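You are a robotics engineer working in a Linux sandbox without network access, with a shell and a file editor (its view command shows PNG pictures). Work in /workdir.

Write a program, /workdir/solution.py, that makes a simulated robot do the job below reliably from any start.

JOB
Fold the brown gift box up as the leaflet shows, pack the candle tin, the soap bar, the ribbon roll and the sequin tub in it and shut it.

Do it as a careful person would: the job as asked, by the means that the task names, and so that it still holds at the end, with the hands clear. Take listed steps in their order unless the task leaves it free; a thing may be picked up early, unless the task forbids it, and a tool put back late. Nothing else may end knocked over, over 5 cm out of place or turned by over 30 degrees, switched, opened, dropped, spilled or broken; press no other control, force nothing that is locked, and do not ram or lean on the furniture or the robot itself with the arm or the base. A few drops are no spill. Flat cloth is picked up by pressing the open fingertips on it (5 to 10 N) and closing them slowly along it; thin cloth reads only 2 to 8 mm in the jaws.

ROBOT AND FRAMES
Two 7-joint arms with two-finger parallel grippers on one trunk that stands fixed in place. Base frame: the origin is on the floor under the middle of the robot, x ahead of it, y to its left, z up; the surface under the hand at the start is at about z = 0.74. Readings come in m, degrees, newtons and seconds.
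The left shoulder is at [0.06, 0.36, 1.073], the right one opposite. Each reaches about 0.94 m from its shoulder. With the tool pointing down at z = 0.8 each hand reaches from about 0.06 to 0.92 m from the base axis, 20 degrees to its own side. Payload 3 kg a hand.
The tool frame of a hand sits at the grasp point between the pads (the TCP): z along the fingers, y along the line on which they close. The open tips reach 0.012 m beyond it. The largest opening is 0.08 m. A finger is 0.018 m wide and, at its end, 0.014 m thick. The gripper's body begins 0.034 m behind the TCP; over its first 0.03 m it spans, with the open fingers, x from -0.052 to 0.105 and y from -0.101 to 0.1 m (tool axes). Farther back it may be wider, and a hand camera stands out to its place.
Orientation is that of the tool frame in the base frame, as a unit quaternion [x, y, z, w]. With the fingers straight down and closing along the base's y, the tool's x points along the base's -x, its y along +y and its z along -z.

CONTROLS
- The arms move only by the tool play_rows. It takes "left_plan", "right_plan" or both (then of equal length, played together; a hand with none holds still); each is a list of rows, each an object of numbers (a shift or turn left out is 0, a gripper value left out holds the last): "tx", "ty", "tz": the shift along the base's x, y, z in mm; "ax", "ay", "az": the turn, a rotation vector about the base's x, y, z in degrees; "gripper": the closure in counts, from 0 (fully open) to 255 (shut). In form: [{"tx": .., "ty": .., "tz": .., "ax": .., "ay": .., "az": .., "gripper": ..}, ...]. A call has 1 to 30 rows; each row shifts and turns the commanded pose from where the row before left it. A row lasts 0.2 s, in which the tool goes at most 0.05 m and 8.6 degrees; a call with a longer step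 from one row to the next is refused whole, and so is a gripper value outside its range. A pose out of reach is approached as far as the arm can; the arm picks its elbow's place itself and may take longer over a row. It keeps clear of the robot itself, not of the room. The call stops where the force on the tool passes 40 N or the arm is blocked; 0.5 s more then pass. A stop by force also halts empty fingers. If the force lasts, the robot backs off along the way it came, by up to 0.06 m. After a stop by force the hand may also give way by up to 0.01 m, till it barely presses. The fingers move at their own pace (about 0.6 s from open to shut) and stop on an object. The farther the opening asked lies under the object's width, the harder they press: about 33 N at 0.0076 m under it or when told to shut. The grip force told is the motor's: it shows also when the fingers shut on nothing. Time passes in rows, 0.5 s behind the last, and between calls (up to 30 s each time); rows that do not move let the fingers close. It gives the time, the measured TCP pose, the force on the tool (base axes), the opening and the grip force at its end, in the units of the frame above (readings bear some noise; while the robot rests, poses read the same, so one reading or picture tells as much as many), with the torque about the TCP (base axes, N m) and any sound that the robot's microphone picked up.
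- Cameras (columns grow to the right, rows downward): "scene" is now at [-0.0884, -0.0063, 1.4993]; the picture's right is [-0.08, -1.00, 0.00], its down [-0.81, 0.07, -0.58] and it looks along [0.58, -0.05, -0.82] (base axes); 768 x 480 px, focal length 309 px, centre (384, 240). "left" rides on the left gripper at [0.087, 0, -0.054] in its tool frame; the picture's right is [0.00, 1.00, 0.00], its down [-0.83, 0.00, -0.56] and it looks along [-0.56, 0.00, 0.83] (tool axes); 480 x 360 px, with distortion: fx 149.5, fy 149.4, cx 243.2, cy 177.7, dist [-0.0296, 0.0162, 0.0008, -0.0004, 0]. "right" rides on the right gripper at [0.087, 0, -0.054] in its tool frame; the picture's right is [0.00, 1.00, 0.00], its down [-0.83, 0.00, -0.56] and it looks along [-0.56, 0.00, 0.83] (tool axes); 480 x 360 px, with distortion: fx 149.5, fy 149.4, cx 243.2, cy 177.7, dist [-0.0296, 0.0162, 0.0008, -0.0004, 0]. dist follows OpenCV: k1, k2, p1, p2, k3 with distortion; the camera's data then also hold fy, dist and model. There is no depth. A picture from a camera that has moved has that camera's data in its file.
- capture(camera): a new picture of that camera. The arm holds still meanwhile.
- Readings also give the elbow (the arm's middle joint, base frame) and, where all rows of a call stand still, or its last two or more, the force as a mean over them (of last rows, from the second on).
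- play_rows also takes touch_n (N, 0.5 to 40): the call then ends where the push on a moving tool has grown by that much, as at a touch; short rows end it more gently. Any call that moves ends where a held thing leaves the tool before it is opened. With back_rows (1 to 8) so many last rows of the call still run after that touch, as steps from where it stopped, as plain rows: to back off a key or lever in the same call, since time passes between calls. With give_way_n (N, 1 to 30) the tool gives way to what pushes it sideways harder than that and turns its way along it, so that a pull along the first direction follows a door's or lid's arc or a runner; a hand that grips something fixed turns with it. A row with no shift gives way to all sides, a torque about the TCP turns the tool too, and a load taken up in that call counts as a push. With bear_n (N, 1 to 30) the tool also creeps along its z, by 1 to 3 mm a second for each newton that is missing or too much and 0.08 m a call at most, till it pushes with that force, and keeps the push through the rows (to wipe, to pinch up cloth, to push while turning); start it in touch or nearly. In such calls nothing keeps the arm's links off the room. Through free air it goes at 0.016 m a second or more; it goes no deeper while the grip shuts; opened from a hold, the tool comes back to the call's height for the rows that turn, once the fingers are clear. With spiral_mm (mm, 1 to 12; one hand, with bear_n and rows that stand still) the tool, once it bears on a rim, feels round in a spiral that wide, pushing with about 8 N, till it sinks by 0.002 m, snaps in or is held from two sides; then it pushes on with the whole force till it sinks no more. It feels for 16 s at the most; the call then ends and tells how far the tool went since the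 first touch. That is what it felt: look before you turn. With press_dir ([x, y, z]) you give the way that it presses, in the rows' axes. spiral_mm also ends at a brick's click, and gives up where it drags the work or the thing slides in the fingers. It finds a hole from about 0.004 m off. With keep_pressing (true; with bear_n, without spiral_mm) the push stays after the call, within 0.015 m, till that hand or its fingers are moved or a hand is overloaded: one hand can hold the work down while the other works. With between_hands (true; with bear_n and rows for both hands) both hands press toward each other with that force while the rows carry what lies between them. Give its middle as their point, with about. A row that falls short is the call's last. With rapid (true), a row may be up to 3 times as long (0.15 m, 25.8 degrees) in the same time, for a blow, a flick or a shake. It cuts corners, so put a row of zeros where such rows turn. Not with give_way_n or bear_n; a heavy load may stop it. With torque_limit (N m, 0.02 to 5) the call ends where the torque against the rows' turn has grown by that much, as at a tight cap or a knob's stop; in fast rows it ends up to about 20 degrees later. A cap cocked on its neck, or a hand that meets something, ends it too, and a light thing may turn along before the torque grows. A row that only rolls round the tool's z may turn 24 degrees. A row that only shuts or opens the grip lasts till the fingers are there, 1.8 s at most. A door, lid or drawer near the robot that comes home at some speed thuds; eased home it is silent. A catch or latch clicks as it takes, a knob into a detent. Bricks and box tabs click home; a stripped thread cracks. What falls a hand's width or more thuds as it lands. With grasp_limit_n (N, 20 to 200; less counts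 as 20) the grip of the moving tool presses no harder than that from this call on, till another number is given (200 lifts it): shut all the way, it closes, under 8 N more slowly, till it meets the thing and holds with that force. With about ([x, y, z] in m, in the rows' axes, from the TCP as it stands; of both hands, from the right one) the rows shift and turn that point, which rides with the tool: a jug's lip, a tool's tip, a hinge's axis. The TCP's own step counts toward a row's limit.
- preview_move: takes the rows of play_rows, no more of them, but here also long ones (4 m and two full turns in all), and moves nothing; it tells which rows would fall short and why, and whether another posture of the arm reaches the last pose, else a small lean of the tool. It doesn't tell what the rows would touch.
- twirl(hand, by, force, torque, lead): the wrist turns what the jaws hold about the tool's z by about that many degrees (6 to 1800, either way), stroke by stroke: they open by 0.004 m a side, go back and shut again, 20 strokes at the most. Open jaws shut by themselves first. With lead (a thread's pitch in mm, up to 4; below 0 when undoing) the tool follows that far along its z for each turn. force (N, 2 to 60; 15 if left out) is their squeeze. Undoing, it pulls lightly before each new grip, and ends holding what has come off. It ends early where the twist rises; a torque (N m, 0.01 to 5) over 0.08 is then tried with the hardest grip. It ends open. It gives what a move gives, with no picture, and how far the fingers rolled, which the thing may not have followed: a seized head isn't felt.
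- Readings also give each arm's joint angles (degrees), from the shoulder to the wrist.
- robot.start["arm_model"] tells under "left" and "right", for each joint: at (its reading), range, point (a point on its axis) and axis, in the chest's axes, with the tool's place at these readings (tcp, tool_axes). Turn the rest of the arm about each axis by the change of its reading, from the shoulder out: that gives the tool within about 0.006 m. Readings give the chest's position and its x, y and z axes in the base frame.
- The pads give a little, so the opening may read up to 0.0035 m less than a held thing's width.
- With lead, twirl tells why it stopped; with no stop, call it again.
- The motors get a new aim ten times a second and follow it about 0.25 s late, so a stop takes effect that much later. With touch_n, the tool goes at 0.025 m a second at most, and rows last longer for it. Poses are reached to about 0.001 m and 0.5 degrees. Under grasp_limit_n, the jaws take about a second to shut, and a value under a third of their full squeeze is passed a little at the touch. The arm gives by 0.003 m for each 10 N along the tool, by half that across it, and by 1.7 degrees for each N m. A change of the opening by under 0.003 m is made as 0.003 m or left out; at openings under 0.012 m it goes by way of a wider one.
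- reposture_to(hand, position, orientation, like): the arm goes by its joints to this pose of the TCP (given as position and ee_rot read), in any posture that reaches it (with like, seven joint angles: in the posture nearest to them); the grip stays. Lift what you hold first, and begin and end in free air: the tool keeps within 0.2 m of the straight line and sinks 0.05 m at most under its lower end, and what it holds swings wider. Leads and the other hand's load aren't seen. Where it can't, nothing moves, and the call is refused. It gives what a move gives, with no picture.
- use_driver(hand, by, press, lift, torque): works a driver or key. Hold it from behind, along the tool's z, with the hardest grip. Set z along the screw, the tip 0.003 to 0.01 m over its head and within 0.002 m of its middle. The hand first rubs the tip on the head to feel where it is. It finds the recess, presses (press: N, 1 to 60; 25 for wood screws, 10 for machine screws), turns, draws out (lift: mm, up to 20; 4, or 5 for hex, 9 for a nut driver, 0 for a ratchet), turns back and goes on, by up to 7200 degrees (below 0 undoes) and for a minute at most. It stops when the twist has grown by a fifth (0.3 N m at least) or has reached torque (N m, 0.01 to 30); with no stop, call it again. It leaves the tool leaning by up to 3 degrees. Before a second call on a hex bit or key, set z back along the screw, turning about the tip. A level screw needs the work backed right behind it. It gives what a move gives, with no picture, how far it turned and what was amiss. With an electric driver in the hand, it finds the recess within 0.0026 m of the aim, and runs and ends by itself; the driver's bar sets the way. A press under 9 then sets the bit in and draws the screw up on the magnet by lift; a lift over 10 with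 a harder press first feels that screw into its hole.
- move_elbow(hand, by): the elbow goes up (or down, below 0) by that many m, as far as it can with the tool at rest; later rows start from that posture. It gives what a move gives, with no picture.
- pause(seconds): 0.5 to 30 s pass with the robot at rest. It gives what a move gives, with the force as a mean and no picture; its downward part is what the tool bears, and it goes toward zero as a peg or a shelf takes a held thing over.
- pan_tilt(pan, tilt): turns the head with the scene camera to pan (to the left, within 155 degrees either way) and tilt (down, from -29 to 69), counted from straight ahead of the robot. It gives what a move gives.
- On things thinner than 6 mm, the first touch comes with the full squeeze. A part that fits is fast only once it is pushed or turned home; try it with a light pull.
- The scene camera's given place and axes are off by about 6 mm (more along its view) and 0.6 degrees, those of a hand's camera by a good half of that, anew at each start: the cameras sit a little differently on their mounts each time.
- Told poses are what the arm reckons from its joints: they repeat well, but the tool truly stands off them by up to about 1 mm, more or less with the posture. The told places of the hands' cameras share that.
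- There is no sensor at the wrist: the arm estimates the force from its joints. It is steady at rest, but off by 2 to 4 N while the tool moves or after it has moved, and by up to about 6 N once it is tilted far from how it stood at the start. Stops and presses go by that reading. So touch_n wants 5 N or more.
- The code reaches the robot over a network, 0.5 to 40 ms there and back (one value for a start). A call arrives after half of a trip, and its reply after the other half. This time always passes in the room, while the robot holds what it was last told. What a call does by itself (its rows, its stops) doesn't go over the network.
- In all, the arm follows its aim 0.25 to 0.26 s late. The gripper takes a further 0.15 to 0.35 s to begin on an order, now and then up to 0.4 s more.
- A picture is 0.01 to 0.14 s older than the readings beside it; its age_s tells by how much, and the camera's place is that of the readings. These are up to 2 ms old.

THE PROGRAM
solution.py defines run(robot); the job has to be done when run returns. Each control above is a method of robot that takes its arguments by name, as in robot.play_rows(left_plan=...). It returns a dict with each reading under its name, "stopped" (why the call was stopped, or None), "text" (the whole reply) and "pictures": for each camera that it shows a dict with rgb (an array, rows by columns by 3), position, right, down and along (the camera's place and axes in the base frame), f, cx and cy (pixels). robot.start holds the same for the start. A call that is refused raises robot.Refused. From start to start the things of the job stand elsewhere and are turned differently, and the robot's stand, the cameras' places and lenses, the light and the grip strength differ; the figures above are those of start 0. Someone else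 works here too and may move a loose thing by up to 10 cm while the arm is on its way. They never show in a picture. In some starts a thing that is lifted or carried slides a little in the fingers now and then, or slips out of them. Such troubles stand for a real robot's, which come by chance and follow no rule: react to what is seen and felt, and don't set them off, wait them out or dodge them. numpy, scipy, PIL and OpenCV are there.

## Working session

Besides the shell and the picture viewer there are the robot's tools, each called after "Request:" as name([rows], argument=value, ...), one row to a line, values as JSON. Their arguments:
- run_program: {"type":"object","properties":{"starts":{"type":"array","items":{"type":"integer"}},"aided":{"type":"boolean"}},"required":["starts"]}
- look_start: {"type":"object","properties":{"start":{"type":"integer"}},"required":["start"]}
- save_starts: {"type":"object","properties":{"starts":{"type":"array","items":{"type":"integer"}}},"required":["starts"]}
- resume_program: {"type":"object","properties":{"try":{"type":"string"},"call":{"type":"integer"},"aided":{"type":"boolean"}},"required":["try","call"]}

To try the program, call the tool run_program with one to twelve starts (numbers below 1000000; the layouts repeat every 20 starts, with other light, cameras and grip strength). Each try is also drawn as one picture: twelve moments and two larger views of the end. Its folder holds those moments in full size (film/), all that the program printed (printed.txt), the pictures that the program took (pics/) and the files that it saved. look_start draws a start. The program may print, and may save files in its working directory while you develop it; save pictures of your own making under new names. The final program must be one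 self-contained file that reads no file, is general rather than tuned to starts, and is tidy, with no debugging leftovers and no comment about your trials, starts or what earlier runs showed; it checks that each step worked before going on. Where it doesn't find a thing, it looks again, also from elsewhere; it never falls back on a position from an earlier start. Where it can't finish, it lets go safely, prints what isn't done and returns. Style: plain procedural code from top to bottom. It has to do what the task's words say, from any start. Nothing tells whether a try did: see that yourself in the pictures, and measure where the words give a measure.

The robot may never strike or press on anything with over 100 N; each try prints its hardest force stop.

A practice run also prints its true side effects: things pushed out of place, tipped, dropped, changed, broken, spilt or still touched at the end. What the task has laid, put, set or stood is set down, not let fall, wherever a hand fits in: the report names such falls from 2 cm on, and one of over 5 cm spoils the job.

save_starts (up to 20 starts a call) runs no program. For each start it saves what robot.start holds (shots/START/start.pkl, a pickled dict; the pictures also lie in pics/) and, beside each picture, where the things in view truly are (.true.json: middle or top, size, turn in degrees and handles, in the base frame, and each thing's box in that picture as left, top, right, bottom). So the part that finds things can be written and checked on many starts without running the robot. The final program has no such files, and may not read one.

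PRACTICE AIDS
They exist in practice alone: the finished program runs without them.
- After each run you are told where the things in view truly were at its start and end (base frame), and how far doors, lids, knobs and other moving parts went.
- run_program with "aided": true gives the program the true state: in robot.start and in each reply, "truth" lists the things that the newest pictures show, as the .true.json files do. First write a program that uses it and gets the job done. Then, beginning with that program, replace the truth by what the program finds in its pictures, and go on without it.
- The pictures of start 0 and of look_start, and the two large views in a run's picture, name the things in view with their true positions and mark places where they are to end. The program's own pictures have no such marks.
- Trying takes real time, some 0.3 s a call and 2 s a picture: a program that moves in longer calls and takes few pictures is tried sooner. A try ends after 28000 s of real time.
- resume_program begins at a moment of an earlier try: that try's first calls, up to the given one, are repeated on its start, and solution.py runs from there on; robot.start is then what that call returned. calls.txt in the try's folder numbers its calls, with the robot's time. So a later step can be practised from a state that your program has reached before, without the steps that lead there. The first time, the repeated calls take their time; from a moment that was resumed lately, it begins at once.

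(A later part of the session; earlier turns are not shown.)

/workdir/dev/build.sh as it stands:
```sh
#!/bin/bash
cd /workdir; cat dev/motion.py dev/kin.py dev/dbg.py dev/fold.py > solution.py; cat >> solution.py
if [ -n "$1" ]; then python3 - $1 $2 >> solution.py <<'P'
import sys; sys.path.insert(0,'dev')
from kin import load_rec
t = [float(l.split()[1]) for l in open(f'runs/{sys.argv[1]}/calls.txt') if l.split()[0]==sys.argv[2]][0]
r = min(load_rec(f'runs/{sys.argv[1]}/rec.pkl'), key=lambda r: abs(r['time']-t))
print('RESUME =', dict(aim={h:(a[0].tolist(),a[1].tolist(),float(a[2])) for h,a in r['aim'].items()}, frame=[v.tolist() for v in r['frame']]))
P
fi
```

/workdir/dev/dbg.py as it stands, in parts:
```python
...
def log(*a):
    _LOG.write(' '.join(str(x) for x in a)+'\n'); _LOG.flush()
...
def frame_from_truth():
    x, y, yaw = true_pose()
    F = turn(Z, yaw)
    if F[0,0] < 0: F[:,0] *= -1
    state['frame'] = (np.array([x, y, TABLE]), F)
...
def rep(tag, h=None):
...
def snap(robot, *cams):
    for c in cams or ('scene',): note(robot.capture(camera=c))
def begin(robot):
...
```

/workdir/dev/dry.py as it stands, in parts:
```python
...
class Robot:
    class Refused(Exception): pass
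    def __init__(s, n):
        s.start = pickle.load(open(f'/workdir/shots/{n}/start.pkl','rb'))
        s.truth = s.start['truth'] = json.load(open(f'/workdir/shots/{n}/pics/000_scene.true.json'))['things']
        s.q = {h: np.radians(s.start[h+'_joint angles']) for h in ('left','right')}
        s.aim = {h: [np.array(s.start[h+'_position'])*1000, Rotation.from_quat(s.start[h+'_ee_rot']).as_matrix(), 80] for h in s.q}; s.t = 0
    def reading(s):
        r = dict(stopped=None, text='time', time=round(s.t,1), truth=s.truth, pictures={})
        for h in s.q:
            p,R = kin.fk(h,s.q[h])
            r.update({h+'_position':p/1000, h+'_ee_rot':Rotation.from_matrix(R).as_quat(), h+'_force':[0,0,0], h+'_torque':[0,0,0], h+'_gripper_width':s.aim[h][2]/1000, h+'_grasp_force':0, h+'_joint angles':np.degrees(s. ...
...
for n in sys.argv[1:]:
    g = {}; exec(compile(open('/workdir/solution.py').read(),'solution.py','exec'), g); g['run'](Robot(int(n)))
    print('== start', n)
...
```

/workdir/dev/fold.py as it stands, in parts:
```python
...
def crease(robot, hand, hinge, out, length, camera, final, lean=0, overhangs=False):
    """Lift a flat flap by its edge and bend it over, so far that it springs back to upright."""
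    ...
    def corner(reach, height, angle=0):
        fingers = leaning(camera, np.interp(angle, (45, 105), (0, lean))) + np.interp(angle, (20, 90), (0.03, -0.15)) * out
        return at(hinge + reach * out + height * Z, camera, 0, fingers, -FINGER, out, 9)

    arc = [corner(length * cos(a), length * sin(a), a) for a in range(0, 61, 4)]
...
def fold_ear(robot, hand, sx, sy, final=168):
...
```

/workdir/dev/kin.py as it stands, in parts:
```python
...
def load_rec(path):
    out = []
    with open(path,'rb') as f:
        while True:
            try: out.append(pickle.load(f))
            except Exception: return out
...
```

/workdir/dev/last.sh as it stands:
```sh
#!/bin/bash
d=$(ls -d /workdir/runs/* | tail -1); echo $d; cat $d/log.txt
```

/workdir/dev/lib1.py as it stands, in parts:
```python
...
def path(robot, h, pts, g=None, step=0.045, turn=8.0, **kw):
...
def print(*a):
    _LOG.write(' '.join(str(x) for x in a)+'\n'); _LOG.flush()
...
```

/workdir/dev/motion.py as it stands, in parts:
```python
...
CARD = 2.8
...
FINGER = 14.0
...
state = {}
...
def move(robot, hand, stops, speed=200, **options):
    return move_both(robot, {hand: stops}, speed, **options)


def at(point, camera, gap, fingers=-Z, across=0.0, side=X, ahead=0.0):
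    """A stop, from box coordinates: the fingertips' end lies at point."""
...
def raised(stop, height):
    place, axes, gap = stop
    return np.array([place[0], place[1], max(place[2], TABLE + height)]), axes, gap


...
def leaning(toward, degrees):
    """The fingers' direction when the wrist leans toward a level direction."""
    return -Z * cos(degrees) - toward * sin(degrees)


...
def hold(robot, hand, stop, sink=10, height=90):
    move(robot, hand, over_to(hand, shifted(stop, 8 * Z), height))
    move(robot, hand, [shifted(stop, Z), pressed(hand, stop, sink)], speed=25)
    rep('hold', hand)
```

```bash
cd /workdir && python3 -c "
from PIL import Image
a=[Image.open(f'runs/025_start8/pics/{n}.png').resize((960,720),Image.LANCZOS) for n in ('113_left','114_right')]
m=Image.new('RGB',(1920,720)); m.paste(a[0],(0,0)); m.paste(a[1],(960,0)); m.save('/tmp/m.png')
import sys; sys.path.insert(0,'dev')
from kin import load_rec
r=load_rec('runs/025_start8/rec.pkl')
for rr in r[-3:]:
  print(rr['time'], rr['frame'][0])
  for t in rr.get('truth',[]):
    if any(k in t['name'] for k in ('wall','ear','side')): print('  ',{k:v for k,v in t.items() if k not in ('box','moves','shut_open')})
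"
```

```text
155.6 [503.27501444 -74.1509279  740.        ]
   {'name': 'brown gift box inside', 'top': [0.504, -0.077, 0.743], 'size': [0.166, 0.146], 'yaw': -1.0}
   {'name': 'brown gift box inner wall', 'centre': [0.502, -0.155, 0.77], 'handles': [[0.502, -0.15, 0.753]], 'axis': [-1.0, 0.03, 0.0], 'pivot': [0.502, -0.164, 0.795], 'now': 72.2}
   {'name': 'brown gift box front wall', 'centre': [0.501, -0.17, 0.769], 'axis': [-1.0, 0.03, 0.0], 'pivot': [0.501, -0.17, 0.742], 'now': 89.1}
   {'name': 'brown gift box wall top', 'centre': [0.501, -0.167, 0.795], 'axis': [-1.0, 0.03, 0.0], 'pivot': [0.501, -0.171, 0.795], 'now': 90.1}
   {'name': 'brown gift box back wall', 'centre': [0.507, 0.04, 0.741], 'axis': [1.0, -0.03, 0.0], 'pivot': [0.506, 0.013, 0.741], 'now': 0.2}
   {'name': 'brown gift box left back ear', 'centre': [0.409, 0.042, 0.768], 'handles': [[0.408, 0.064, 0.757]], 'axis': [0.01, 0.0, -1.0], 'pivot': [0.409, 0.012, 0.769], 'now': -2.4}
   {'name': 'brown gift box left side', 'centre': [0.407, -0.076, 0.768], 'axis': [0.03, 1.0, 0.0], 'pivot': [0.407, -0.076, 0.742], 'now': 89.2}
   {'name': 'brown gift box left front ear', 'centre': [0.434, -0.165, 0.769], 'handles': [[0.457, -0.166, 0.759]], 'axis': [-0.01, 0.0, 1.0], 'pivot': [0.405, -0.164, 0.769], 'now': 89.6}
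   {'name': 'brown gift box right side', 'centre': [0.601, -0.081, 0.768], 'axis': [-0.03, -1.0, 0.0], 'pivot': [0.6, -0.081, 0.742], 'now': 89.2}
   {'name': 'brown gift box right back ear', 'centre': [0.604, 0.037, 0.768], 'handles': [[0.605, 0.059, 0.764]], 'axis': [0.01, 0.0, 1.0], 'pivot': [0.603, 0.008, 0.769], 'now': -0.5}
157.0 [503.27501444 -74.1509279  740.        ]
   {'name': 'brown gift box inside', 'top': [0.504, -0.077, 0.743], 'size': [0.166, 0.146], 'yaw': -1.0}
   {'name': 'brown gift box inner wall', 'centre': [0.502, -0.156, 0.77], 'handles': [[0.502, -0.15, 0.753]], 'axis': [-1.0, 0.03, 0.0], 'pivot': [0.502, -0.164, 0.795], 'now': 73.5}
   {'name': 'brown gift box front wall', 'centre': [0.501, -0.17, 0.768], 'axis': [-1.0, 0.03, 0.0], 'pivot': [0.501, -0.17, 0.741], 'now': 89.3}
   {'name': 'brown gift box wall top', 'centre': [0.501, -0.167, 0.795], 'axis': [-1.0, 0.03, 0.0], 'pivot': [0.501, -0.171, 0.794], 'now': 89.0}
   {'name': 'brown gift box back wall', 'centre': [0.507, 0.04, 0.741], 'axis': [1.0, -0.03, 0.0], 'pivot': [0.506, 0.013, 0.741], 'now': 0.0}
   {'name': 'brown gift box left back ear', 'centre': [0.409, 0.042, 0.768], 'handles': [[0.408, 0.064, 0.757]], 'axis': [0.02, 0.0, -1.0], 'pivot': [0.409, 0.012, 0.769], 'now': -2.4}
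   {'name': 'brown gift box left side', 'centre': [0.407, -0.076, 0.768], 'axis': [0.03, 1.0, 0.0], 'pivot': [0.407, -0.076, 0.741], 'now': 89.1}
   {'name': 'brown gift box left front ear', 'centre': [0.434, -0.165, 0.768], 'handles': [[0.457, -0.166, 0.758]], 'axis': [-0.02, 0.0, 1.0], 'pivot': [0.405, -0.164, 0.769], 'now': 89.7}
   {'name': 'brown gift box right side', 'centre': [0.601, -0.081, 0.768], 'axis': [-0.03, -1.0, 0.0], 'pivot': [0.6, -0.081, 0.741], 'now': 89.1}
   {'name': 'brown gift box right back ear', 'centre': [0.604, 0.037, 0.768], 'handles': [[0.605, 0.059, 0.764]], 'axis': [0.02, 0.0, 1.0], 'pivot': [0.603, 0.007, 0.769], 'now': -0.5}
158.7 [503.27501444 -74.1509279  740.        ]
   {'name': 'brown gift box inside', 'top': [0.504, -0.074, 0.743], 'size': [0.166, 0.146], 'yaw': -1.0}
   {'name': 'brown gift box inner wall', 'centre': [0.503, -0.147, 0.773], 'handles': [[0.503, -0.137, 0.758]], 'axis': [-1.0, 0.02, 0.0], 'pivot': [0.503, -0.161, 0.795], 'now': 63.0}
   {'name': 'brown gift box front wall', 'centre': [0.502, -0.168, 0.768], 'axis': [-1.0, 0.02, 0.0], 'pivot': [0.502, -0.167, 0.742], 'now': 89.5}
   {'name': 'brown gift box wall top', 'centre': [0.503, -0.164, 0.795], 'axis': [-1.0, 0.02, 0.0], 'pivot': [0.502, -0.168, 0.795], 'now': 85.4}
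   {'name': 'brown gift box back wall', 'centre': [0.507, 0.043, 0.741], 'axis': [1.0, -0.02, 0.0], 'pivot': [0.506, 0.016, 0.741], 'now': 0.0}
   {'name': 'brown gift box left back ear', 'centre': [0.409, 0.044, 0.768], 'handles': [[0.408, 0.067, 0.757]], 'axis': [0.02, 0.0, -1.0], 'pivot': [0.409, 0.015, 0.769], 'now': -2.4}
   {'name': 'brown gift box left side', 'centre': [0.407, -0.074, 0.768], 'axis': [0.02, 1.0, 0.0], 'pivot': [0.408, -0.074, 0.742], 'now': 88.8}
   {'name': 'brown gift box left front ear', 'centre': [0.435, -0.162, 0.769], 'handles': [[0.458, -0.162, 0.759]], 'axis': [-0.02, 0.0, 1.0], 'pivot': [0.406, -0.162, 0.769], 'now': 90.9}
   {'name': 'brown gift box right side', 'centre': [0.601, -0.078, 0.768], 'axis': [-0.02, -1.0, 0.0], 'pivot': [0.601, -0.078, 0.742], 'now': 88.8}
   {'name': 'brown gift box right back ear', 'centre': [0.604, 0.04, 0.768], 'handles': [[0.605, 0.062, 0.764]], 'axis': [0.02, 0.0, 1.0], 'pivot': [0.603, 0.01, 0.769], 'now': -0.5}
```

View /tmp/m.png

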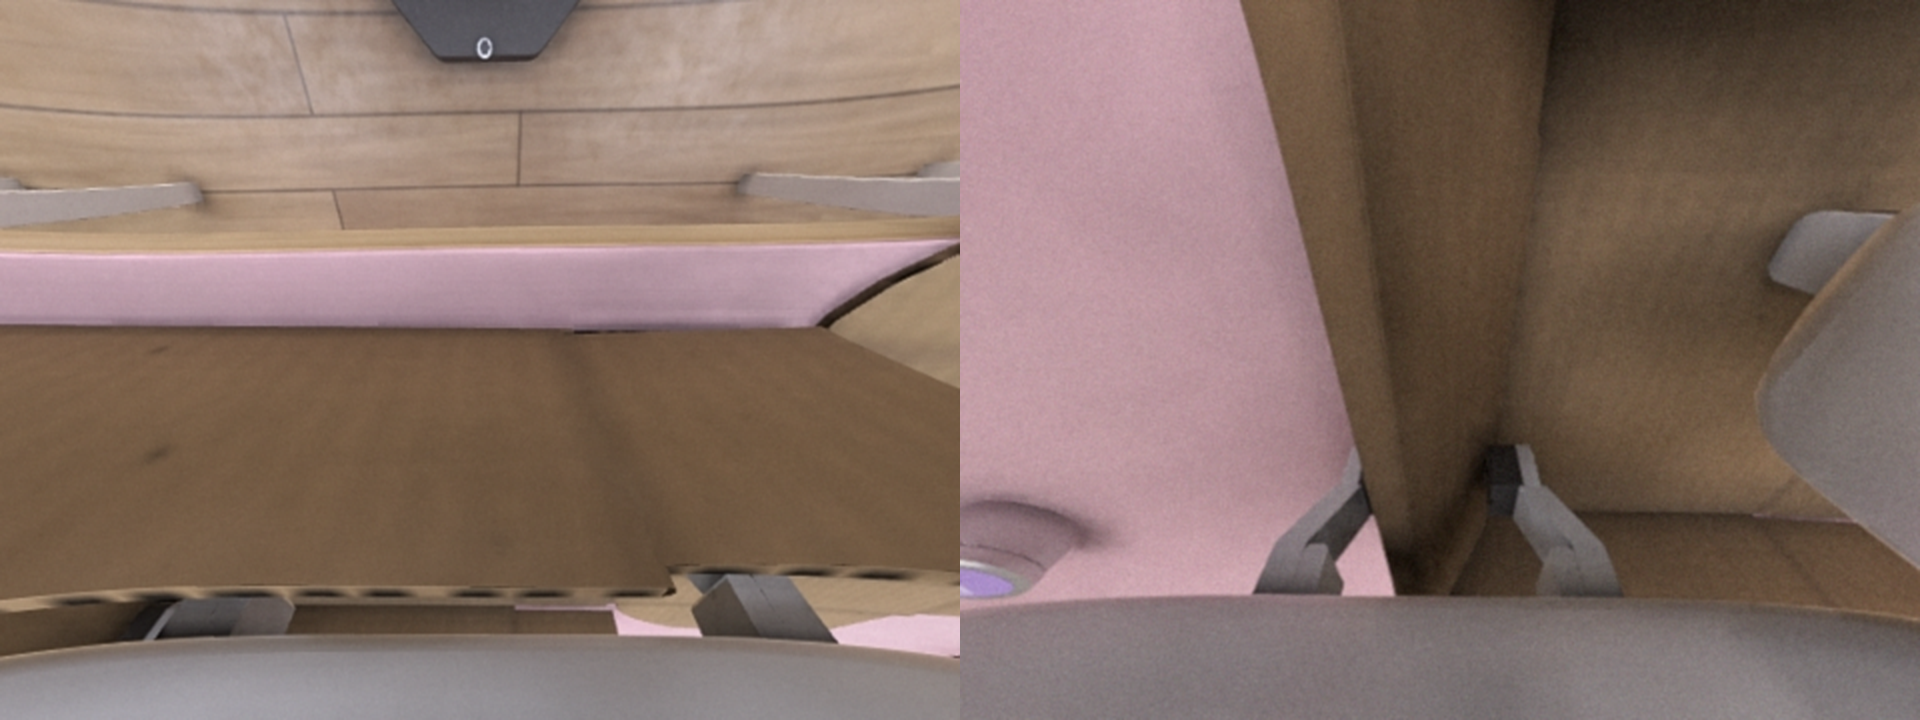

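```bash
cd /workdir && cat > /tmp/r2.py <<'E'

def run(robot):
    begin(robot); snap(robot, 'right', 'left'); frame_from_truth()
    A, B = 'left', 'right'
    inner = lambda z, g, lean=0: at((25, -93.2+max(g,10), z), -X, g, leaning(-Y, lean), max(g,10)/2, Y)
    for z, g in ((25,42),(14,42),(14,32),(14,24),(14,18),(14,12),(14,0),(14,0),(14,30)):
        move(robot, B, [inner(z, g)]*5, speed=25); rep(f'close {z} {g}', B); log(state['reading']['right_grasp_force'])
    snap(robot, 'left', 'right'); rep('end')
E
dev/build.sh 025_start8 88 < /tmp/r2.py
```

```text
(no output)
```

Request:
resume_program(try="025_start8", call=88, aided=true)

```text
start 8: the program ran to its end; ended at 173 s after 13 calls; force stops 0; side effects: fair box back is still touched; picture: runs/026_start8/film.png
truly, at the start (base frame, m): brown gift box middle [0.542, -0.087, 0.741], turned -1.0 degrees; candle tin middle [0.615, -0.406, 0.753], turned -20.0 degrees; brown gift box inside top [0.542, -0.085, 0.743], turned -1.0 degrees; soap bar middle [0.544, -0.508, 0.752], turned -123.0 degrees; ribbon roll middle [0.587, 0.372, 0.75], turned 12.0 degrees; sequin tub middle [0.688, 0.34, 0.752], turned -95.0 degrees; brown gift box lid flap middle [0.548, 0.253, 0.741], turned to 0.0 degrees (shut 90.0, open 0.0); brown gift box lid middle [0.546, 0.144, 0.741], turned to 0.0 degrees (shut 90.0, open 0.0); brown gift box inner wall middle [0.54, -0.264, 0.741], turned to -0.0 degrees (shut 90.0, open 0.0); brown gift box left lid wing middle [0.433, 0.15, 0.741], turned to 0.0 degrees (shut 90.0, open 0.0); brown gift box wall top middle [0.54, -0.235, 0.741], turned to -0.0 degrees (shut 90.0, open 0.0); brown gift box front wall middle [0.541, -0.205, 0.741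], turned to -0.0 degrees (shut 90.0, open 0.0); brown gift box right lid wing middle [0.659, 0.146, 0.741], turned to 0.0 degrees (shut 90.0, open 0.0); brown gift box back wall middle [0.544, 0.031, 0.741], turned to -0.0 degrees (shut 90.0, open 0.0); brown gift box left front ear middle [0.418, -0.202, 0.741], turned to -0.0 degrees (shut 90.0, open 0.0); brown gift box right front ear middle [0.664, -0.206, 0.741], turned to -0.0 degrees (shut 90.0, open 0.0)
truly, at the end (base frame, m): brown gift box middle [0.505, -0.073, 0.742], turned -1.0 degrees; candle tin middle [0.615, -0.406, 0.753], turned -20.0 degrees; brown gift box inside top [0.505, -0.072, 0.743], turned -1.0 degrees; soap bar middle [0.544, -0.508, 0.752], turned -123.0 degrees; ribbon roll middle [0.587, 0.372, 0.75], turned 12.0 degrees; sequin tub middle [0.688, 0.34, 0.752], turned -95.0 degrees; brown gift box inner wall middle [0.503, -0.158, 0.77], turned to 103.5 degrees (shut 90.0, open 0.0); brown gift box front wall middle [0.503, -0.165, 0.768], turned to 89.7 degrees (shut 90.0, open 0.0); brown gift box wall top middle [0.503, -0.162, 0.795], turned to 75.5 degrees (shut 90.0, open 0.0); brown gift box back wall middle [0.507, 0.045, 0.741], turned to -0.0 degrees (shut 90.0, open 0.0); brown gift box left back ear middle [0.409, 0.046, 0.768], turned to -2.4 degrees (shut 90.0, open 0.0); brown gift box left side middle [0.408, -0.071, 0.768], turned to 88.5 degrees (shut 90.0, open 0.0); brown gift box right side middle [0.602, -0.075, 0.768], turned to 88.5 degrees (shut 90.0, open 0.0); brown gift box right back ear middle [0.605, 0.042, 0.768], turned to -0.5 degrees (shut 90.0, open 0.0); brown gift box lid middle [0.51, 0.158, 0.741], turned to 0.0 degrees (shut 90.0, open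 0.0); brown gift box left lid wing middle [0.397, 0.164, 0.742], turned to 0.1 degrees (shut 90.0, open 0.0)
truly, parts that move: brown gift box lid flap turns from 90 (shut) to 0 (open) degrees: 0 at the start, 0 to 0 on the way, 0 at the end; brown gift box lid turns from 90 (shut) to 0 (open) degrees: 0 at the start, 0 to 0 on the way, 0 at the end; brown gift box inner wall turns from 90 (shut) to 0 (open) degrees: -0 at the start, -0 to 108 on the way, 103.5 at the end; brown gift box left lid wing turns from 90 (shut) to 0 (open) degrees: 0 at the start, 0 to 0.1 on the way, 0.1 at the end; brown gift box wall top turns from 90 (shut) to 0 (open) degrees: -0 at the start, -0 to 96.9 on the way, 75.5 at the end; brown gift box front wall turns from 90 (shut) to 0 (open) degrees: -0 at the start, -0 to 89.9 on the way, 89.7 at the end; brown gift box right lid wing turns from 90 (shut) to 0 (open) degrees: 0 at the start, 0 to 0 on the way, 0 at the end; brown gift box back wall turns from 90 (shut) to 0 (open) degrees: -0 at the start, -0 to 0.6 on the way, -0 at the end
```

```bash
cd /workdir && dev/last.sh
```

```text
/workdir/runs/026_start8
close 25 42 t=160.3 r [ 24.3 -73.4  35.7] F[-0.7  0.4  1.6] w=41.9 Lbe=-2 Ls=89 Rs=89 fw=87 in=58 top=81 | box [-0.3  1.6  1. ] -1 0 CLR 24 8.18 8.10
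0.1
close 14 42 t=162.2 r [ 24.6 -73.4  23.8] F[-0.8 -0.9  1.4] w=41.9 Lbe=-2 Ls=89 Rs=89 fw=88 in=60 top=80 | box [-0.2  0.6  1. ] -1 0 CLR 24 8.18 8.22
1.1
close 14 32 t=164.0 r [ 23.6 -78.2  23.8] F[-0.9  1.1  0.2] w=33.0 Lbe=-2 Ls=89 Rs=89 fw=88 in=72 top=81 | box [-0.2 -0.4  2. ] -2 0 CLR 23 8.18 8.18
2.5
  !! ['stopped in row 3 (right hand): the held thing left the tool; the commanded pose is now the measured one']
close 14 24 t=164.8 r [ 24.2 -82.5  23.7] F[-1.2  1.  -0.1] w=23.4 Lbe=-2 Ls=89 Rs=89 fw=89 in=75 top=88 | box [-0.2  0.6  2. ] -1 0 CLR 23 8.18 8.18
1.6
close 14 18 t=166.4 r [ 25.1 -84.3  25.8] F[ 0.7 -0.9 -0.3] w=20.8 Lbe=-2 Ls=89 Rs=89 fw=89 in=82 top=84 | box [ 0.8 -0.4  2. ] -1 1 CLR 24 8.18 8.18
10.5
close 14 12 t=167.9 r [ 25.  -87.2  26.1] F[ 2.7 -1.2  0.5] w=16.0 Lbe=-2 Ls=88 Rs=88 fw=89 in=97 top=74 | box [ 0.8 -1.4  2. ] -1 1 CLR 23 8.18 8.18
15.9
close 14 0 t=169.4 r [ 24.7 -88.2  25.3] F[ 0.1 -1.1 -1.7] w=9.3 Lbe=-2 Ls=88 Rs=88 fw=90 in=108 top=72 | box [0.8 0.6 2. ] -1 0 CLR 24 8.18 8.18
31.0
close 14 0 t=171.0 r [ 24.8 -88.1  25.4] F[ 0.2 -0.9 -1.7] w=9.3 Lbe=-2 Ls=88 Rs=88 fw=90 in=108 top=72 | box [0.8 0.6 2. ] -1 0 CLR 24 8.18 8.18
31.2
close 14 30 t=172.9 r [ 25.2 -78.4  25.7] F[-0.7 -0.   0. ] w=30.1 Lbe=-2 Ls=88 Rs=88 fw=90 in=104 top=76 | box [0.7 2.6 2. ] -1 0 CLR 23 8.18 8.18
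0.0
end t=172.9 Lbe=-2 Ls=88 Rs=88 fw=90 in=104 top=76 | box [0.7 2.6 2. ] -1 0
```

```bash
cd /workdir && tail -3 runs/026_start8/calls.txt && cat > /tmp/r2.py <<'E'

def run(robot):
    begin(robot); snap(robot, 'right', 'left'); frame_from_truth()
    A, B = 'left', 'right'
    inner = lambda z, g, lean=0: at((25, -88.3, z), -X, g)
    for z, g in ((14,12),(12,12),(10,12),(8,12),(6,12),(4,12),(2,12),(0,12),(20,12),(20,30),(70,30)):
        move(robot, B, [inner(z, g)]*3, speed=25); rep(f'close {z} {g}', B)
    log(state['reading']['text'], list(state['reading']))
    snap(robot, 'left', 'right'); rep('end')
E
dev/build.sh 026_start8 101 < /tmp/r2.py
```

```text
99 172.9 s play_rows
100 172.9 s capture
101 172.9 s capture
```

Request:
resume_program(try="026_start8", call=101, aided=true)

```text
start 8: the program ran to its end; ended at 189 s after 15 calls; force stops 0; side effects: fair box back is still touched; picture: runs/027_start8/film.png
truly, at the start (base frame, m): brown gift box middle [0.542, -0.087, 0.741], turned -1.0 degrees; candle tin middle [0.615, -0.406, 0.753], turned -20.0 degrees; brown gift box inside top [0.542, -0.085, 0.743], turned -1.0 degrees; soap bar middle [0.544, -0.508, 0.752], turned -123.0 degrees; ribbon roll middle [0.587, 0.372, 0.75], turned 12.0 degrees; sequin tub middle [0.688, 0.34, 0.752], turned -95.0 degrees; brown gift box lid flap middle [0.548, 0.253, 0.741], turned to 0.0 degrees (shut 90.0, open 0.0); brown gift box lid middle [0.546, 0.144, 0.741], turned to 0.0 degrees (shut 90.0, open 0.0); brown gift box inner wall middle [0.54, -0.264, 0.741], turned to -0.0 degrees (shut 90.0, open 0.0); brown gift box left lid wing middle [0.433, 0.15, 0.741], turned to 0.0 degrees (shut 90.0, open 0.0);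 brown gift box wall top middle [0.54, -0.235, 0.741], turned to -0.0 degrees (shut 90.0, open 0.0); brown gift box front wall middle [0.541, -0.205, 0.741], turned to -0.0 degrees (shut 90.0, open 0.0); brown gift box right lid wing middle [0.659, 0.146, 0.741], turned to 0.0 degrees (shut 90.0, open 0.0); brown gift box back wall middle [0.544, 0.031, 0.741], turned to -0.0 degrees (shut 90.0, open 0.0); brown gift box left front ear middle [0.418, -0.202, 0.741], turned to -0.0 degrees (shut 90.0, open 0.0); brown gift box right front ear middle [0.664, -0.206, 0.741], turned to -0.0 degrees (shut 90.0, open 0.0)
truly, at the end (base frame, m): brown gift box middle [0.505, -0.073, 0.742], turned -1.0 degrees; candle tin middle [0.615, -0.406, 0.753], turned -20.0 degrees; brown gift box inside top [0.505, -0.072, 0.743], turned -1.0 degrees; soap bar middle [0.544, -0.508, 0.752], turned -123.0 degrees; ribbon roll middle [0.587, 0.372, 0.75], turned 12.0 degrees; sequin tub middle [0.688, 0.34, 0.752], turned -95.0 degrees; brown gift box wall top middle [0.503, -0.162, 0.795], turned to 89.6 degrees (shut 90.0, open 0.0); brown gift box inner wall middle [0.503, -0.158, 0.768], turned to 89.6 degrees (shut 90.0, open 0.0); brown gift box front wall middle [0.503, -0.165, 0.768], turned to 89.5 degrees (shut 90.0, open 0.0); brown gift box back wall middle [0.508, 0.045, 0.741], turned to -0.0 degrees (shut 90.0, open 0.0); brown gift box left back ear middle [0.41, 0.046, 0.768], turned to -2.4 degrees (shut 90.0, open 0.0); brown gift box left side middle [0.408, -0.071, 0.768], turned to 89.2 degrees (shut 90.0, open 0.0); brown gift box right side middle [0.602, -0.075, 0.768], turned to 89.2 degrees (shut 90.0, open 0.0); brown gift box right back ear middle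 [0.605, 0.042, 0.768], turned to -0.5 degrees (shut 90.0, open 0.0); brown gift box lid middle [0.51, 0.158, 0.741], turned to 0.0 degrees (shut 90.0, open 0.0); brown gift box left lid wing middle [0.398, 0.164, 0.742], turned to 0.1 degrees (shut 90.0, open 0.0)
truly, parts that move: brown gift box lid flap turns from 90 (shut) to 0 (open) degrees: 0 at the start, 0 to 0 on the way, 0 at the end; brown gift box lid turns from 90 (shut) to 0 (open) degrees: 0 at the start, 0 to 0 on the way, 0 at the end; brown gift box inner wall turns from 90 (shut) to 0 (open) degrees: -0 at the start, -0 to 108 on the way, 89.6 at the end; brown gift box left lid wing turns from 90 (shut) to 0 (open) degrees: 0 at the start, 0 to 0.1 on the way, 0.1 at the end; brown gift box wall top turns from 90 (shut) to 0 (open) degrees: -0 at the start, -0 to 89.6 on the way, 89.6 at the end; brown gift box front wall turns from 90 (shut) to 0 (open) degrees: -0 at the start, -0 to 89.9 on the way, 89.5 at the end; brown gift box right lid wing turns from 90 (shut) to 0 (open) degrees: 0 at the start, 0 to 0 on the way, 0 at the end; brown gift box back wall turns from 90 (shut) to 0 (open) degrees: -0 at the start, -0 to 0.6 on the way, -0 at the end
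```

```bash
cd /workdir && dev/last.sh
```

```text
/workdir/runs/027_start8
close 14 12 t=174.9 r [ 25.2 -88.1  25.7] F[-0.7 -0.2 -0.9] w=12.2 Lbe=-2 Ls=88 Rs=88 fw=90 in=103 top=76 | box [0.2 0.1 2. ] -1 0 CLR 24 8.18 8.18
close 12 12 t=176.0 r [ 25.2 -88.2  23.5] F[ 0.2  0.  -0.2] w=12.2 Lbe=-2 Ls=89 Rs=89 fw=90 in=102 top=77 | box [0.2 0.1 1. ] -1 0 CLR 24 8.18 8.18
close 10 12 t=177.1 r [ 25.4 -88.1  23.1] F[-0.2 -0.5  3.1] w=12.2 Lbe=-2 Ls=89 Rs=89 fw=90 in=99 top=80 | box [0.2 0.1 1. ] -1 0 CLR 24 8.18 8.18
  !! ['heard: click, click']
close 8 12 t=178.3 r [ 25.7 -87.9  23. ] F[-1.5 -1.4  6.4] w=12.2 Lbe=-2 Ls=89 Rs=89 fw=90 in=99 top=80 | box [0.2 0.1 1. ] -1 0 CLR 23 8.18 8.18
close 6 12 t=179.4 r [ 25.7 -87.9  23. ] F[-1.3 -0.4 10.7] w=12.2 Lbe=-2 Ls=89 Rs=89 fw=90 in=99 top=80 | box [0.2 0.1 1. ] -1 0 CLR 23 8.18 8.18
close 4 12 t=180.5 r [ 25.4 -87.8  23. ] F[-2.9 -0.9 15. ] w=12.2 Lbe=-2 Ls=89 Rs=89 fw=90 in=97 top=82 | box [0.2 0.1 1. ] -1 0 CLR 23 8.18 8.18
close 2 12 t=181.7 r [ 25.4 -87.6  22.5] F[-4.5 -1.  19.3] w=12.5 Lbe=-2 Ls=89 Rs=89 fw=90 in=93 top=86 | box [0.2 0.1 1. ] -1 0 CLR 22 8.18 8.18
close 0 12 t=182.8 r [ 25.9 -87.4  22.2] F[-5.9 -2.  22.9] w=12.8 Lbe=-2 Ls=89 Rs=89 fw=90 in=90 top=90 | box [0.2 0.1 1. ] -1 0 CLR 23 8.18 8.18
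close 20 12 t=184.5 r [ 24.9 -88.5  31.7] F[-0.6 -1.8 -0.5] w=12.2 Lbe=-2 Ls=89 Rs=89 fw=90 in=90 top=90 | box [0.2 0.1 1. ] -1 0 CLR 22 8.18 8.18
close 20 30 t=186.1 r [ 24.9 -88.5  31.7] F[-0.9 -2.  -0.7] w=30.1 Lbe=-2 Ls=89 Rs=89 fw=90 in=90 top=90 | box [0.2 0.1 2. ] -1 0 CLR 25 8.18 8.10
close 70 30 t=189.0 r [ 25.1 -88.2  81.8] F[-0.2 -0.8  0.8] w=30.1 Lbe=-2 Ls=89 Rs=89 fw=90 in=90 top=90 | box [0.2 0.1 2. ] -1 0 CLR 24 8.18 8.10
time: 189.0
left_position: [0.4604, -0.0023, 0.7549]
left_ee_rot: [0.008, 1.0, 0.0, 0.002]
left_force: [-0.2, 1.4, 0.1]
left_mean force: [-0.36, 1.57, 0.04]
left_torque: [-0.13, -0.07, 0.02]
left_gripper_width: 0.08
left_grasp_force: 0.0
left_joint angles: [36.1, 33.1, 5.1, 126.7, -8.7, 20.2, 47.5]
left_elbow: [0.251, 0.212, 1.2931]
right_position: [0.528, -0.1619, 0.8218]
right_ee_rot: [0.013, 1.0, -0.001, 0.001]
right_force: [-0.2, -0.8, 0.8]
right_mean force: [-0.19, -0.89, 0.47]
right_torque: [0.19, -0.04, 0.02]
right_gripper_width: 0.0301
right_grasp_force: 0.1
right_joint angles: [-2.8, 21.8, 23.5, 134.9, -19.7, 26.3, 38.5]
right_elbow: [0.2491, -0.3361, 1.338]
right joints allow a turn about the tool's z of: [110.0, -280.0]
chest position: [0.0002, 0.0001, 1.0732]
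chest axes: [[1.0, 0.0, 0.0], [0.0, 1.0, 0.0], [0.0, 0.0, 1.0]]
head pan, tilt: [-4.0, 48.8]
stops so far: 3, the hardest at 53 N ['stopped', 'text', 'time', 'left_position', 'left_ee_rot', 'left_force', 'left_mean force', 'left_torque', 'left_gripper_width', 'left_grasp_force', 'left_joint angles', 'left_elbow', 'right_position', 'right_ee_rot', 'right_force', 'right_mean force', 'right_torque', 'right_gripper_width', 'right_grasp_force', 'right_joint angles', 'right_elbow', "right joints allow a turn about the tool's z of", 'chest position', 'chest axes', 'head pan, tilt', 'stops so far', 'truth', 'pictures']
end t=189.0 Lbe=-2 Ls=89 Rs=89 fw=90 in=90 top=90 | box [0.2 0.1 2. ] -1 0
```

```bash
cd /workdir && tail -1 runs/027_start8/calls.txt && python3 - <<'E'
s=open('dev/fold.py').read()
s=s.replace("""        return at(hinge + reach * out + height * Z, camera, 0, fingers, -FINGER, out, 9)
""","""        if camera @ out:
            return at(hinge + reach * out + height * Z, camera, 0, fingers, ahead=-9)
        return at(hinge + reach * out + height * Z, camera, 0, fingers, -FINGER, out, 9)
""")
open('dev/fold.py','w').write(s)
s=open('dev/dry.py').read()
s=s.replace("""    def __init__(s, n):
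""","""    def __init__(s, n):
        if '_' in n:
            r = kin.load_rec(f'/workdir/runs/{n.split(":")[0]}/rec.pkl')
            t = [float(l.split()[1]) for l in open(f'/workdir/runs/{n.split(":")[0]}/calls.txt') if l.split()[0]==n.split(':')[1]][0]
            s.start = min(r, key=lambda r: abs(r['time']-t)); s.truth = s.start['truth']
            s.q = {h: np.radians(s.start[h+'_joint angles']) for h in ('left','right')}
            s.aim = {h: list(a) for h, a in s.start['aim'].items()}; s.t = t
            return
""").replace("Robot(int(n))","Robot(n)")
open('dev/dry.py','w').write(s)
E
cat > /tmp/r3.py <<'E'

def run(robot):
    begin(robot); snap(robot, 'right', 'left'); frame_from_truth()
    A, B = 'left', 'right'
    move(robot, A, [raised(state['aim'][A], 120), at((0,150,120), Y, 0)])
    hold(robot, B, at((0,-88.3,56), -Y, 70, leaning(-Y, 8), ahead=5), sink=8, height=90)
    snap(robot, 'left')
    for sx in (1, -1):
        fold_ear(robot, A, sx, 1, 155)
    move(robot, A, [at((0,330,120), Y, 0)]); rep('away')
    move(robot, B, [raised(state['aim'][B], 100), at((0,100,100), -X, 80)])
    snap(robot, 'left', 'right'); frame_from_truth()
    hold(robot, B, at((0,194,CARD), -X, 80, leaning(Y, 3), 54, Y))
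    snap(robot, 'left')
    for sx in (1, -1):
        crease(robot, A, (sx*92, 292), sx*X, 45, Y, 160, 10, sx < 0)
    crease(robot, A, (55, 317.2), Y, 45.5, Y, 175, 0)
    snap(robot, 'left', 'scene'); rep('end')
E
dev/build.sh 027_start8 116 < /tmp/r3.py; python3 dev/dry.py 027_start8:116
```

```text
116 189.0 s capture
== start 027_start8:116
hold  CLR 26 8.18 8.18
hold  CLR 34 8.19 8.18
table  CLR 19 5.7 6.4
edge -3.0 -3.0  CLR 20 5.7 6.4
edge -8.5 -8.5  CLR 20 5.7 6.4
edge -14.0 -14.0  CLR 20 5.7 6.4
edge -19.5 -19.5  CLR 21 5.7 6.4
edge -25.0 -25.0  CLR 21 5.7 6.4
lifted  CLR 21 5.7 6.4
rest  CLR 19 5.7 6.4
edge -3.0 -3.0  CLR 20 5.7 6.4
edge -8.5 -8.5  CLR 20 5.7 6.4
edge -14.0 -14.0  CLR 20 5.7 6.4
edge -19.5 -19.5  CLR 21 5.7 6.4
edge -25.0 -25.0  CLR 21 5.7 6.4
lifted  CLR 17 5.8 6.4
bent  CLR 24 5.8 6.4
done  CLR 31 8.9 8.18
table  CLR 24 8.24 8.18 LIM 6 l4
edge -8.5 -8.5  CLR 38 8.11 8.18
edge -14.0 -13.9  CLR 35 8.11 8.18
edge -19.4 -19.4  CLR 31 8.11 8.18
edge -24.9 -24.9  CLR 28 8.11 8.18
lifted  CLR 24 8.3 8.18
bent  CLR 28 8.4 8.18
done  CLR 30 8.4 8.18 LIM 10 l4
table  LIM 9 l4
bent  CLR 11 8.9 8.18
done  CLR 15 8.9 8.18
```

Request:
resume_program(try="027_start8", call=116, aided=true)

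```text
start 8: the program ran to its end; ended at 310 s after 67 calls; force stops 0; side effects: fair box lid is still touched; picture: runs/028_start8/film.png
truly, at the start (base frame, m): brown gift box middle [0.542, -0.087, 0.741], turned -1.0 degrees; candle tin middle [0.615, -0.406, 0.753], turned -20.0 degrees; brown gift box inside top [0.542, -0.085, 0.743], turned -1.0 degrees; soap bar middle [0.544, -0.508, 0.752], turned -123.0 degrees; ribbon roll middle [0.587, 0.372, 0.75], turned 12.0 degrees; sequin tub middle [0.688, 0.34, 0.752], turned -95.0 degrees; brown gift box lid flap middle [0.548, 0.253, 0.741], turned to 0.0 degrees (shut 90.0, open 0.0); brown gift box lid middle [0.546, 0.144, 0.741], turned to 0.0 degrees (shut 90.0, open 0.0); brown gift box inner wall middle [0.54, -0.264, 0.741], turned to -0.0 degrees (shut 90.0, open 0.0); brown gift box left lid wing middle [0.433, 0.15, 0.741], turned to 0.0 degrees (shut 90.0, open 0.0); brown gift box wall top middle [0.54, -0.235, 0.741], turned to -0.0 degrees (shut 90.0, open 0.0); brown gift box front wall middle [0.541, -0.205, 0.741], turned to -0.0 degrees (shut 90.0, open 0.0); brown gift box right lid wing middle [0.659, 0.146, 0.741], turned to 0.0 degrees (shut 90.0, open 0.0); brown gift box back wall middle [0.544, 0.031, 0.741], turned to -0.0 degrees (shut 90.0, open 0.0); brown gift box left front ear middle [0.418, -0.202, 0.741], turned to -0.0 degrees (shut 90.0, open 0.0); brown gift box right front ear middle [0.664, -0.206, 0.741], turned to -0.0 degrees (shut 90.0, open 0.0)
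truly, at the end (base frame, m): brown gift box middle [0.504, -0.074, 0.742], turned -1.0 degrees; candle tin middle [0.615, -0.406, 0.753], turned -20.0 degrees; brown gift box inside top [0.504, -0.072, 0.743], turned -1.0 degrees; soap bar middle [0.544, -0.508, 0.752], turned -123.0 degrees; ribbon roll middle [0.587, 0.372, 0.75], turned 12.0 degrees; sequin tub middle [0.688, 0.34, 0.752], turned -95.0 degrees; brown gift box back wall middle [0.506, 0.045, 0.741], turned to -0.0 degrees (shut 90.0, open 0.0); brown gift box left back ear middle [0.438, 0.018, 0.768], turned to 87.0 degrees (shut 90.0, open 0.0); brown gift box right back ear middle [0.573, 0.012, 0.768], turned to 90.9 degrees (shut 90.0, open 0.0); brown gift box lid middle [0.509, 0.158, 0.741], turned to 0.0 degrees (shut 90.0, open 0.0); brown gift box lid flap middle [0.512, 0.266, 0.742], turned to 0.0 degrees (shut 90.0, open 0.0); brown gift box right lid wing middle [0.622, 0.158, 0.742], turned to 0.1 degrees (shut 90.0, open 0.0); brown gift box left lid wing middle [0.397, 0.164, 0.742], turned to 0.1 degrees (shut 90.0, open 0.0); brown gift box right side middle [0.6, -0.076, 0.768], turned to 89.2 degrees (shut 90.0, open 0.0); brown gift box left side middle [0.407, -0.071, 0.768], turned to 89.2 degrees (shut 90.0, open 0.0); brown gift box inner wall middle [0.501, -0.158, 0.768], turned to 89.7 degrees (shut 90.0, open 0.0)
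truly, parts that move: brown gift box lid flap turns from 90 (shut) to 0 (open) degrees: 0 at the start, 0 to 0 on the way, 0 at the end; brown gift box lid turns from 90 (shut) to 0 (open) degrees: 0 at the start, 0 to 0.1 on the way, 0 at the end; brown gift box inner wall turns from 90 (shut) to 0 (open) degrees: -0 at the start, -0 to 103.5 on the way, 89.7 at the end; brown gift box left lid wing turns from 90 (shut) to 0 (open) degrees: 0 at the start, 0 to 0.1 on the way, 0.1 at the end; brown gift box wall top turns from 90 (shut) to 0 (open) degrees: -0 at the start, -0 to 89.6 on the way, 89.6 at the end; brown gift box front wall turns from 90 (shut) to 0 (open) degrees: -0 at the start, -0 to 89.7 on the way, 89.5 at the end; brown gift box right lid wing turns from 90 (shut) to 0 (open) degrees: 0 at the start, 0 to 0.1 on the way, 0.1 at the end; brown gift box back wall turns from 90 (shut) to 0 (open) degrees: -0 at the start, -0.2 to -0 on the way, -0 at the end
```

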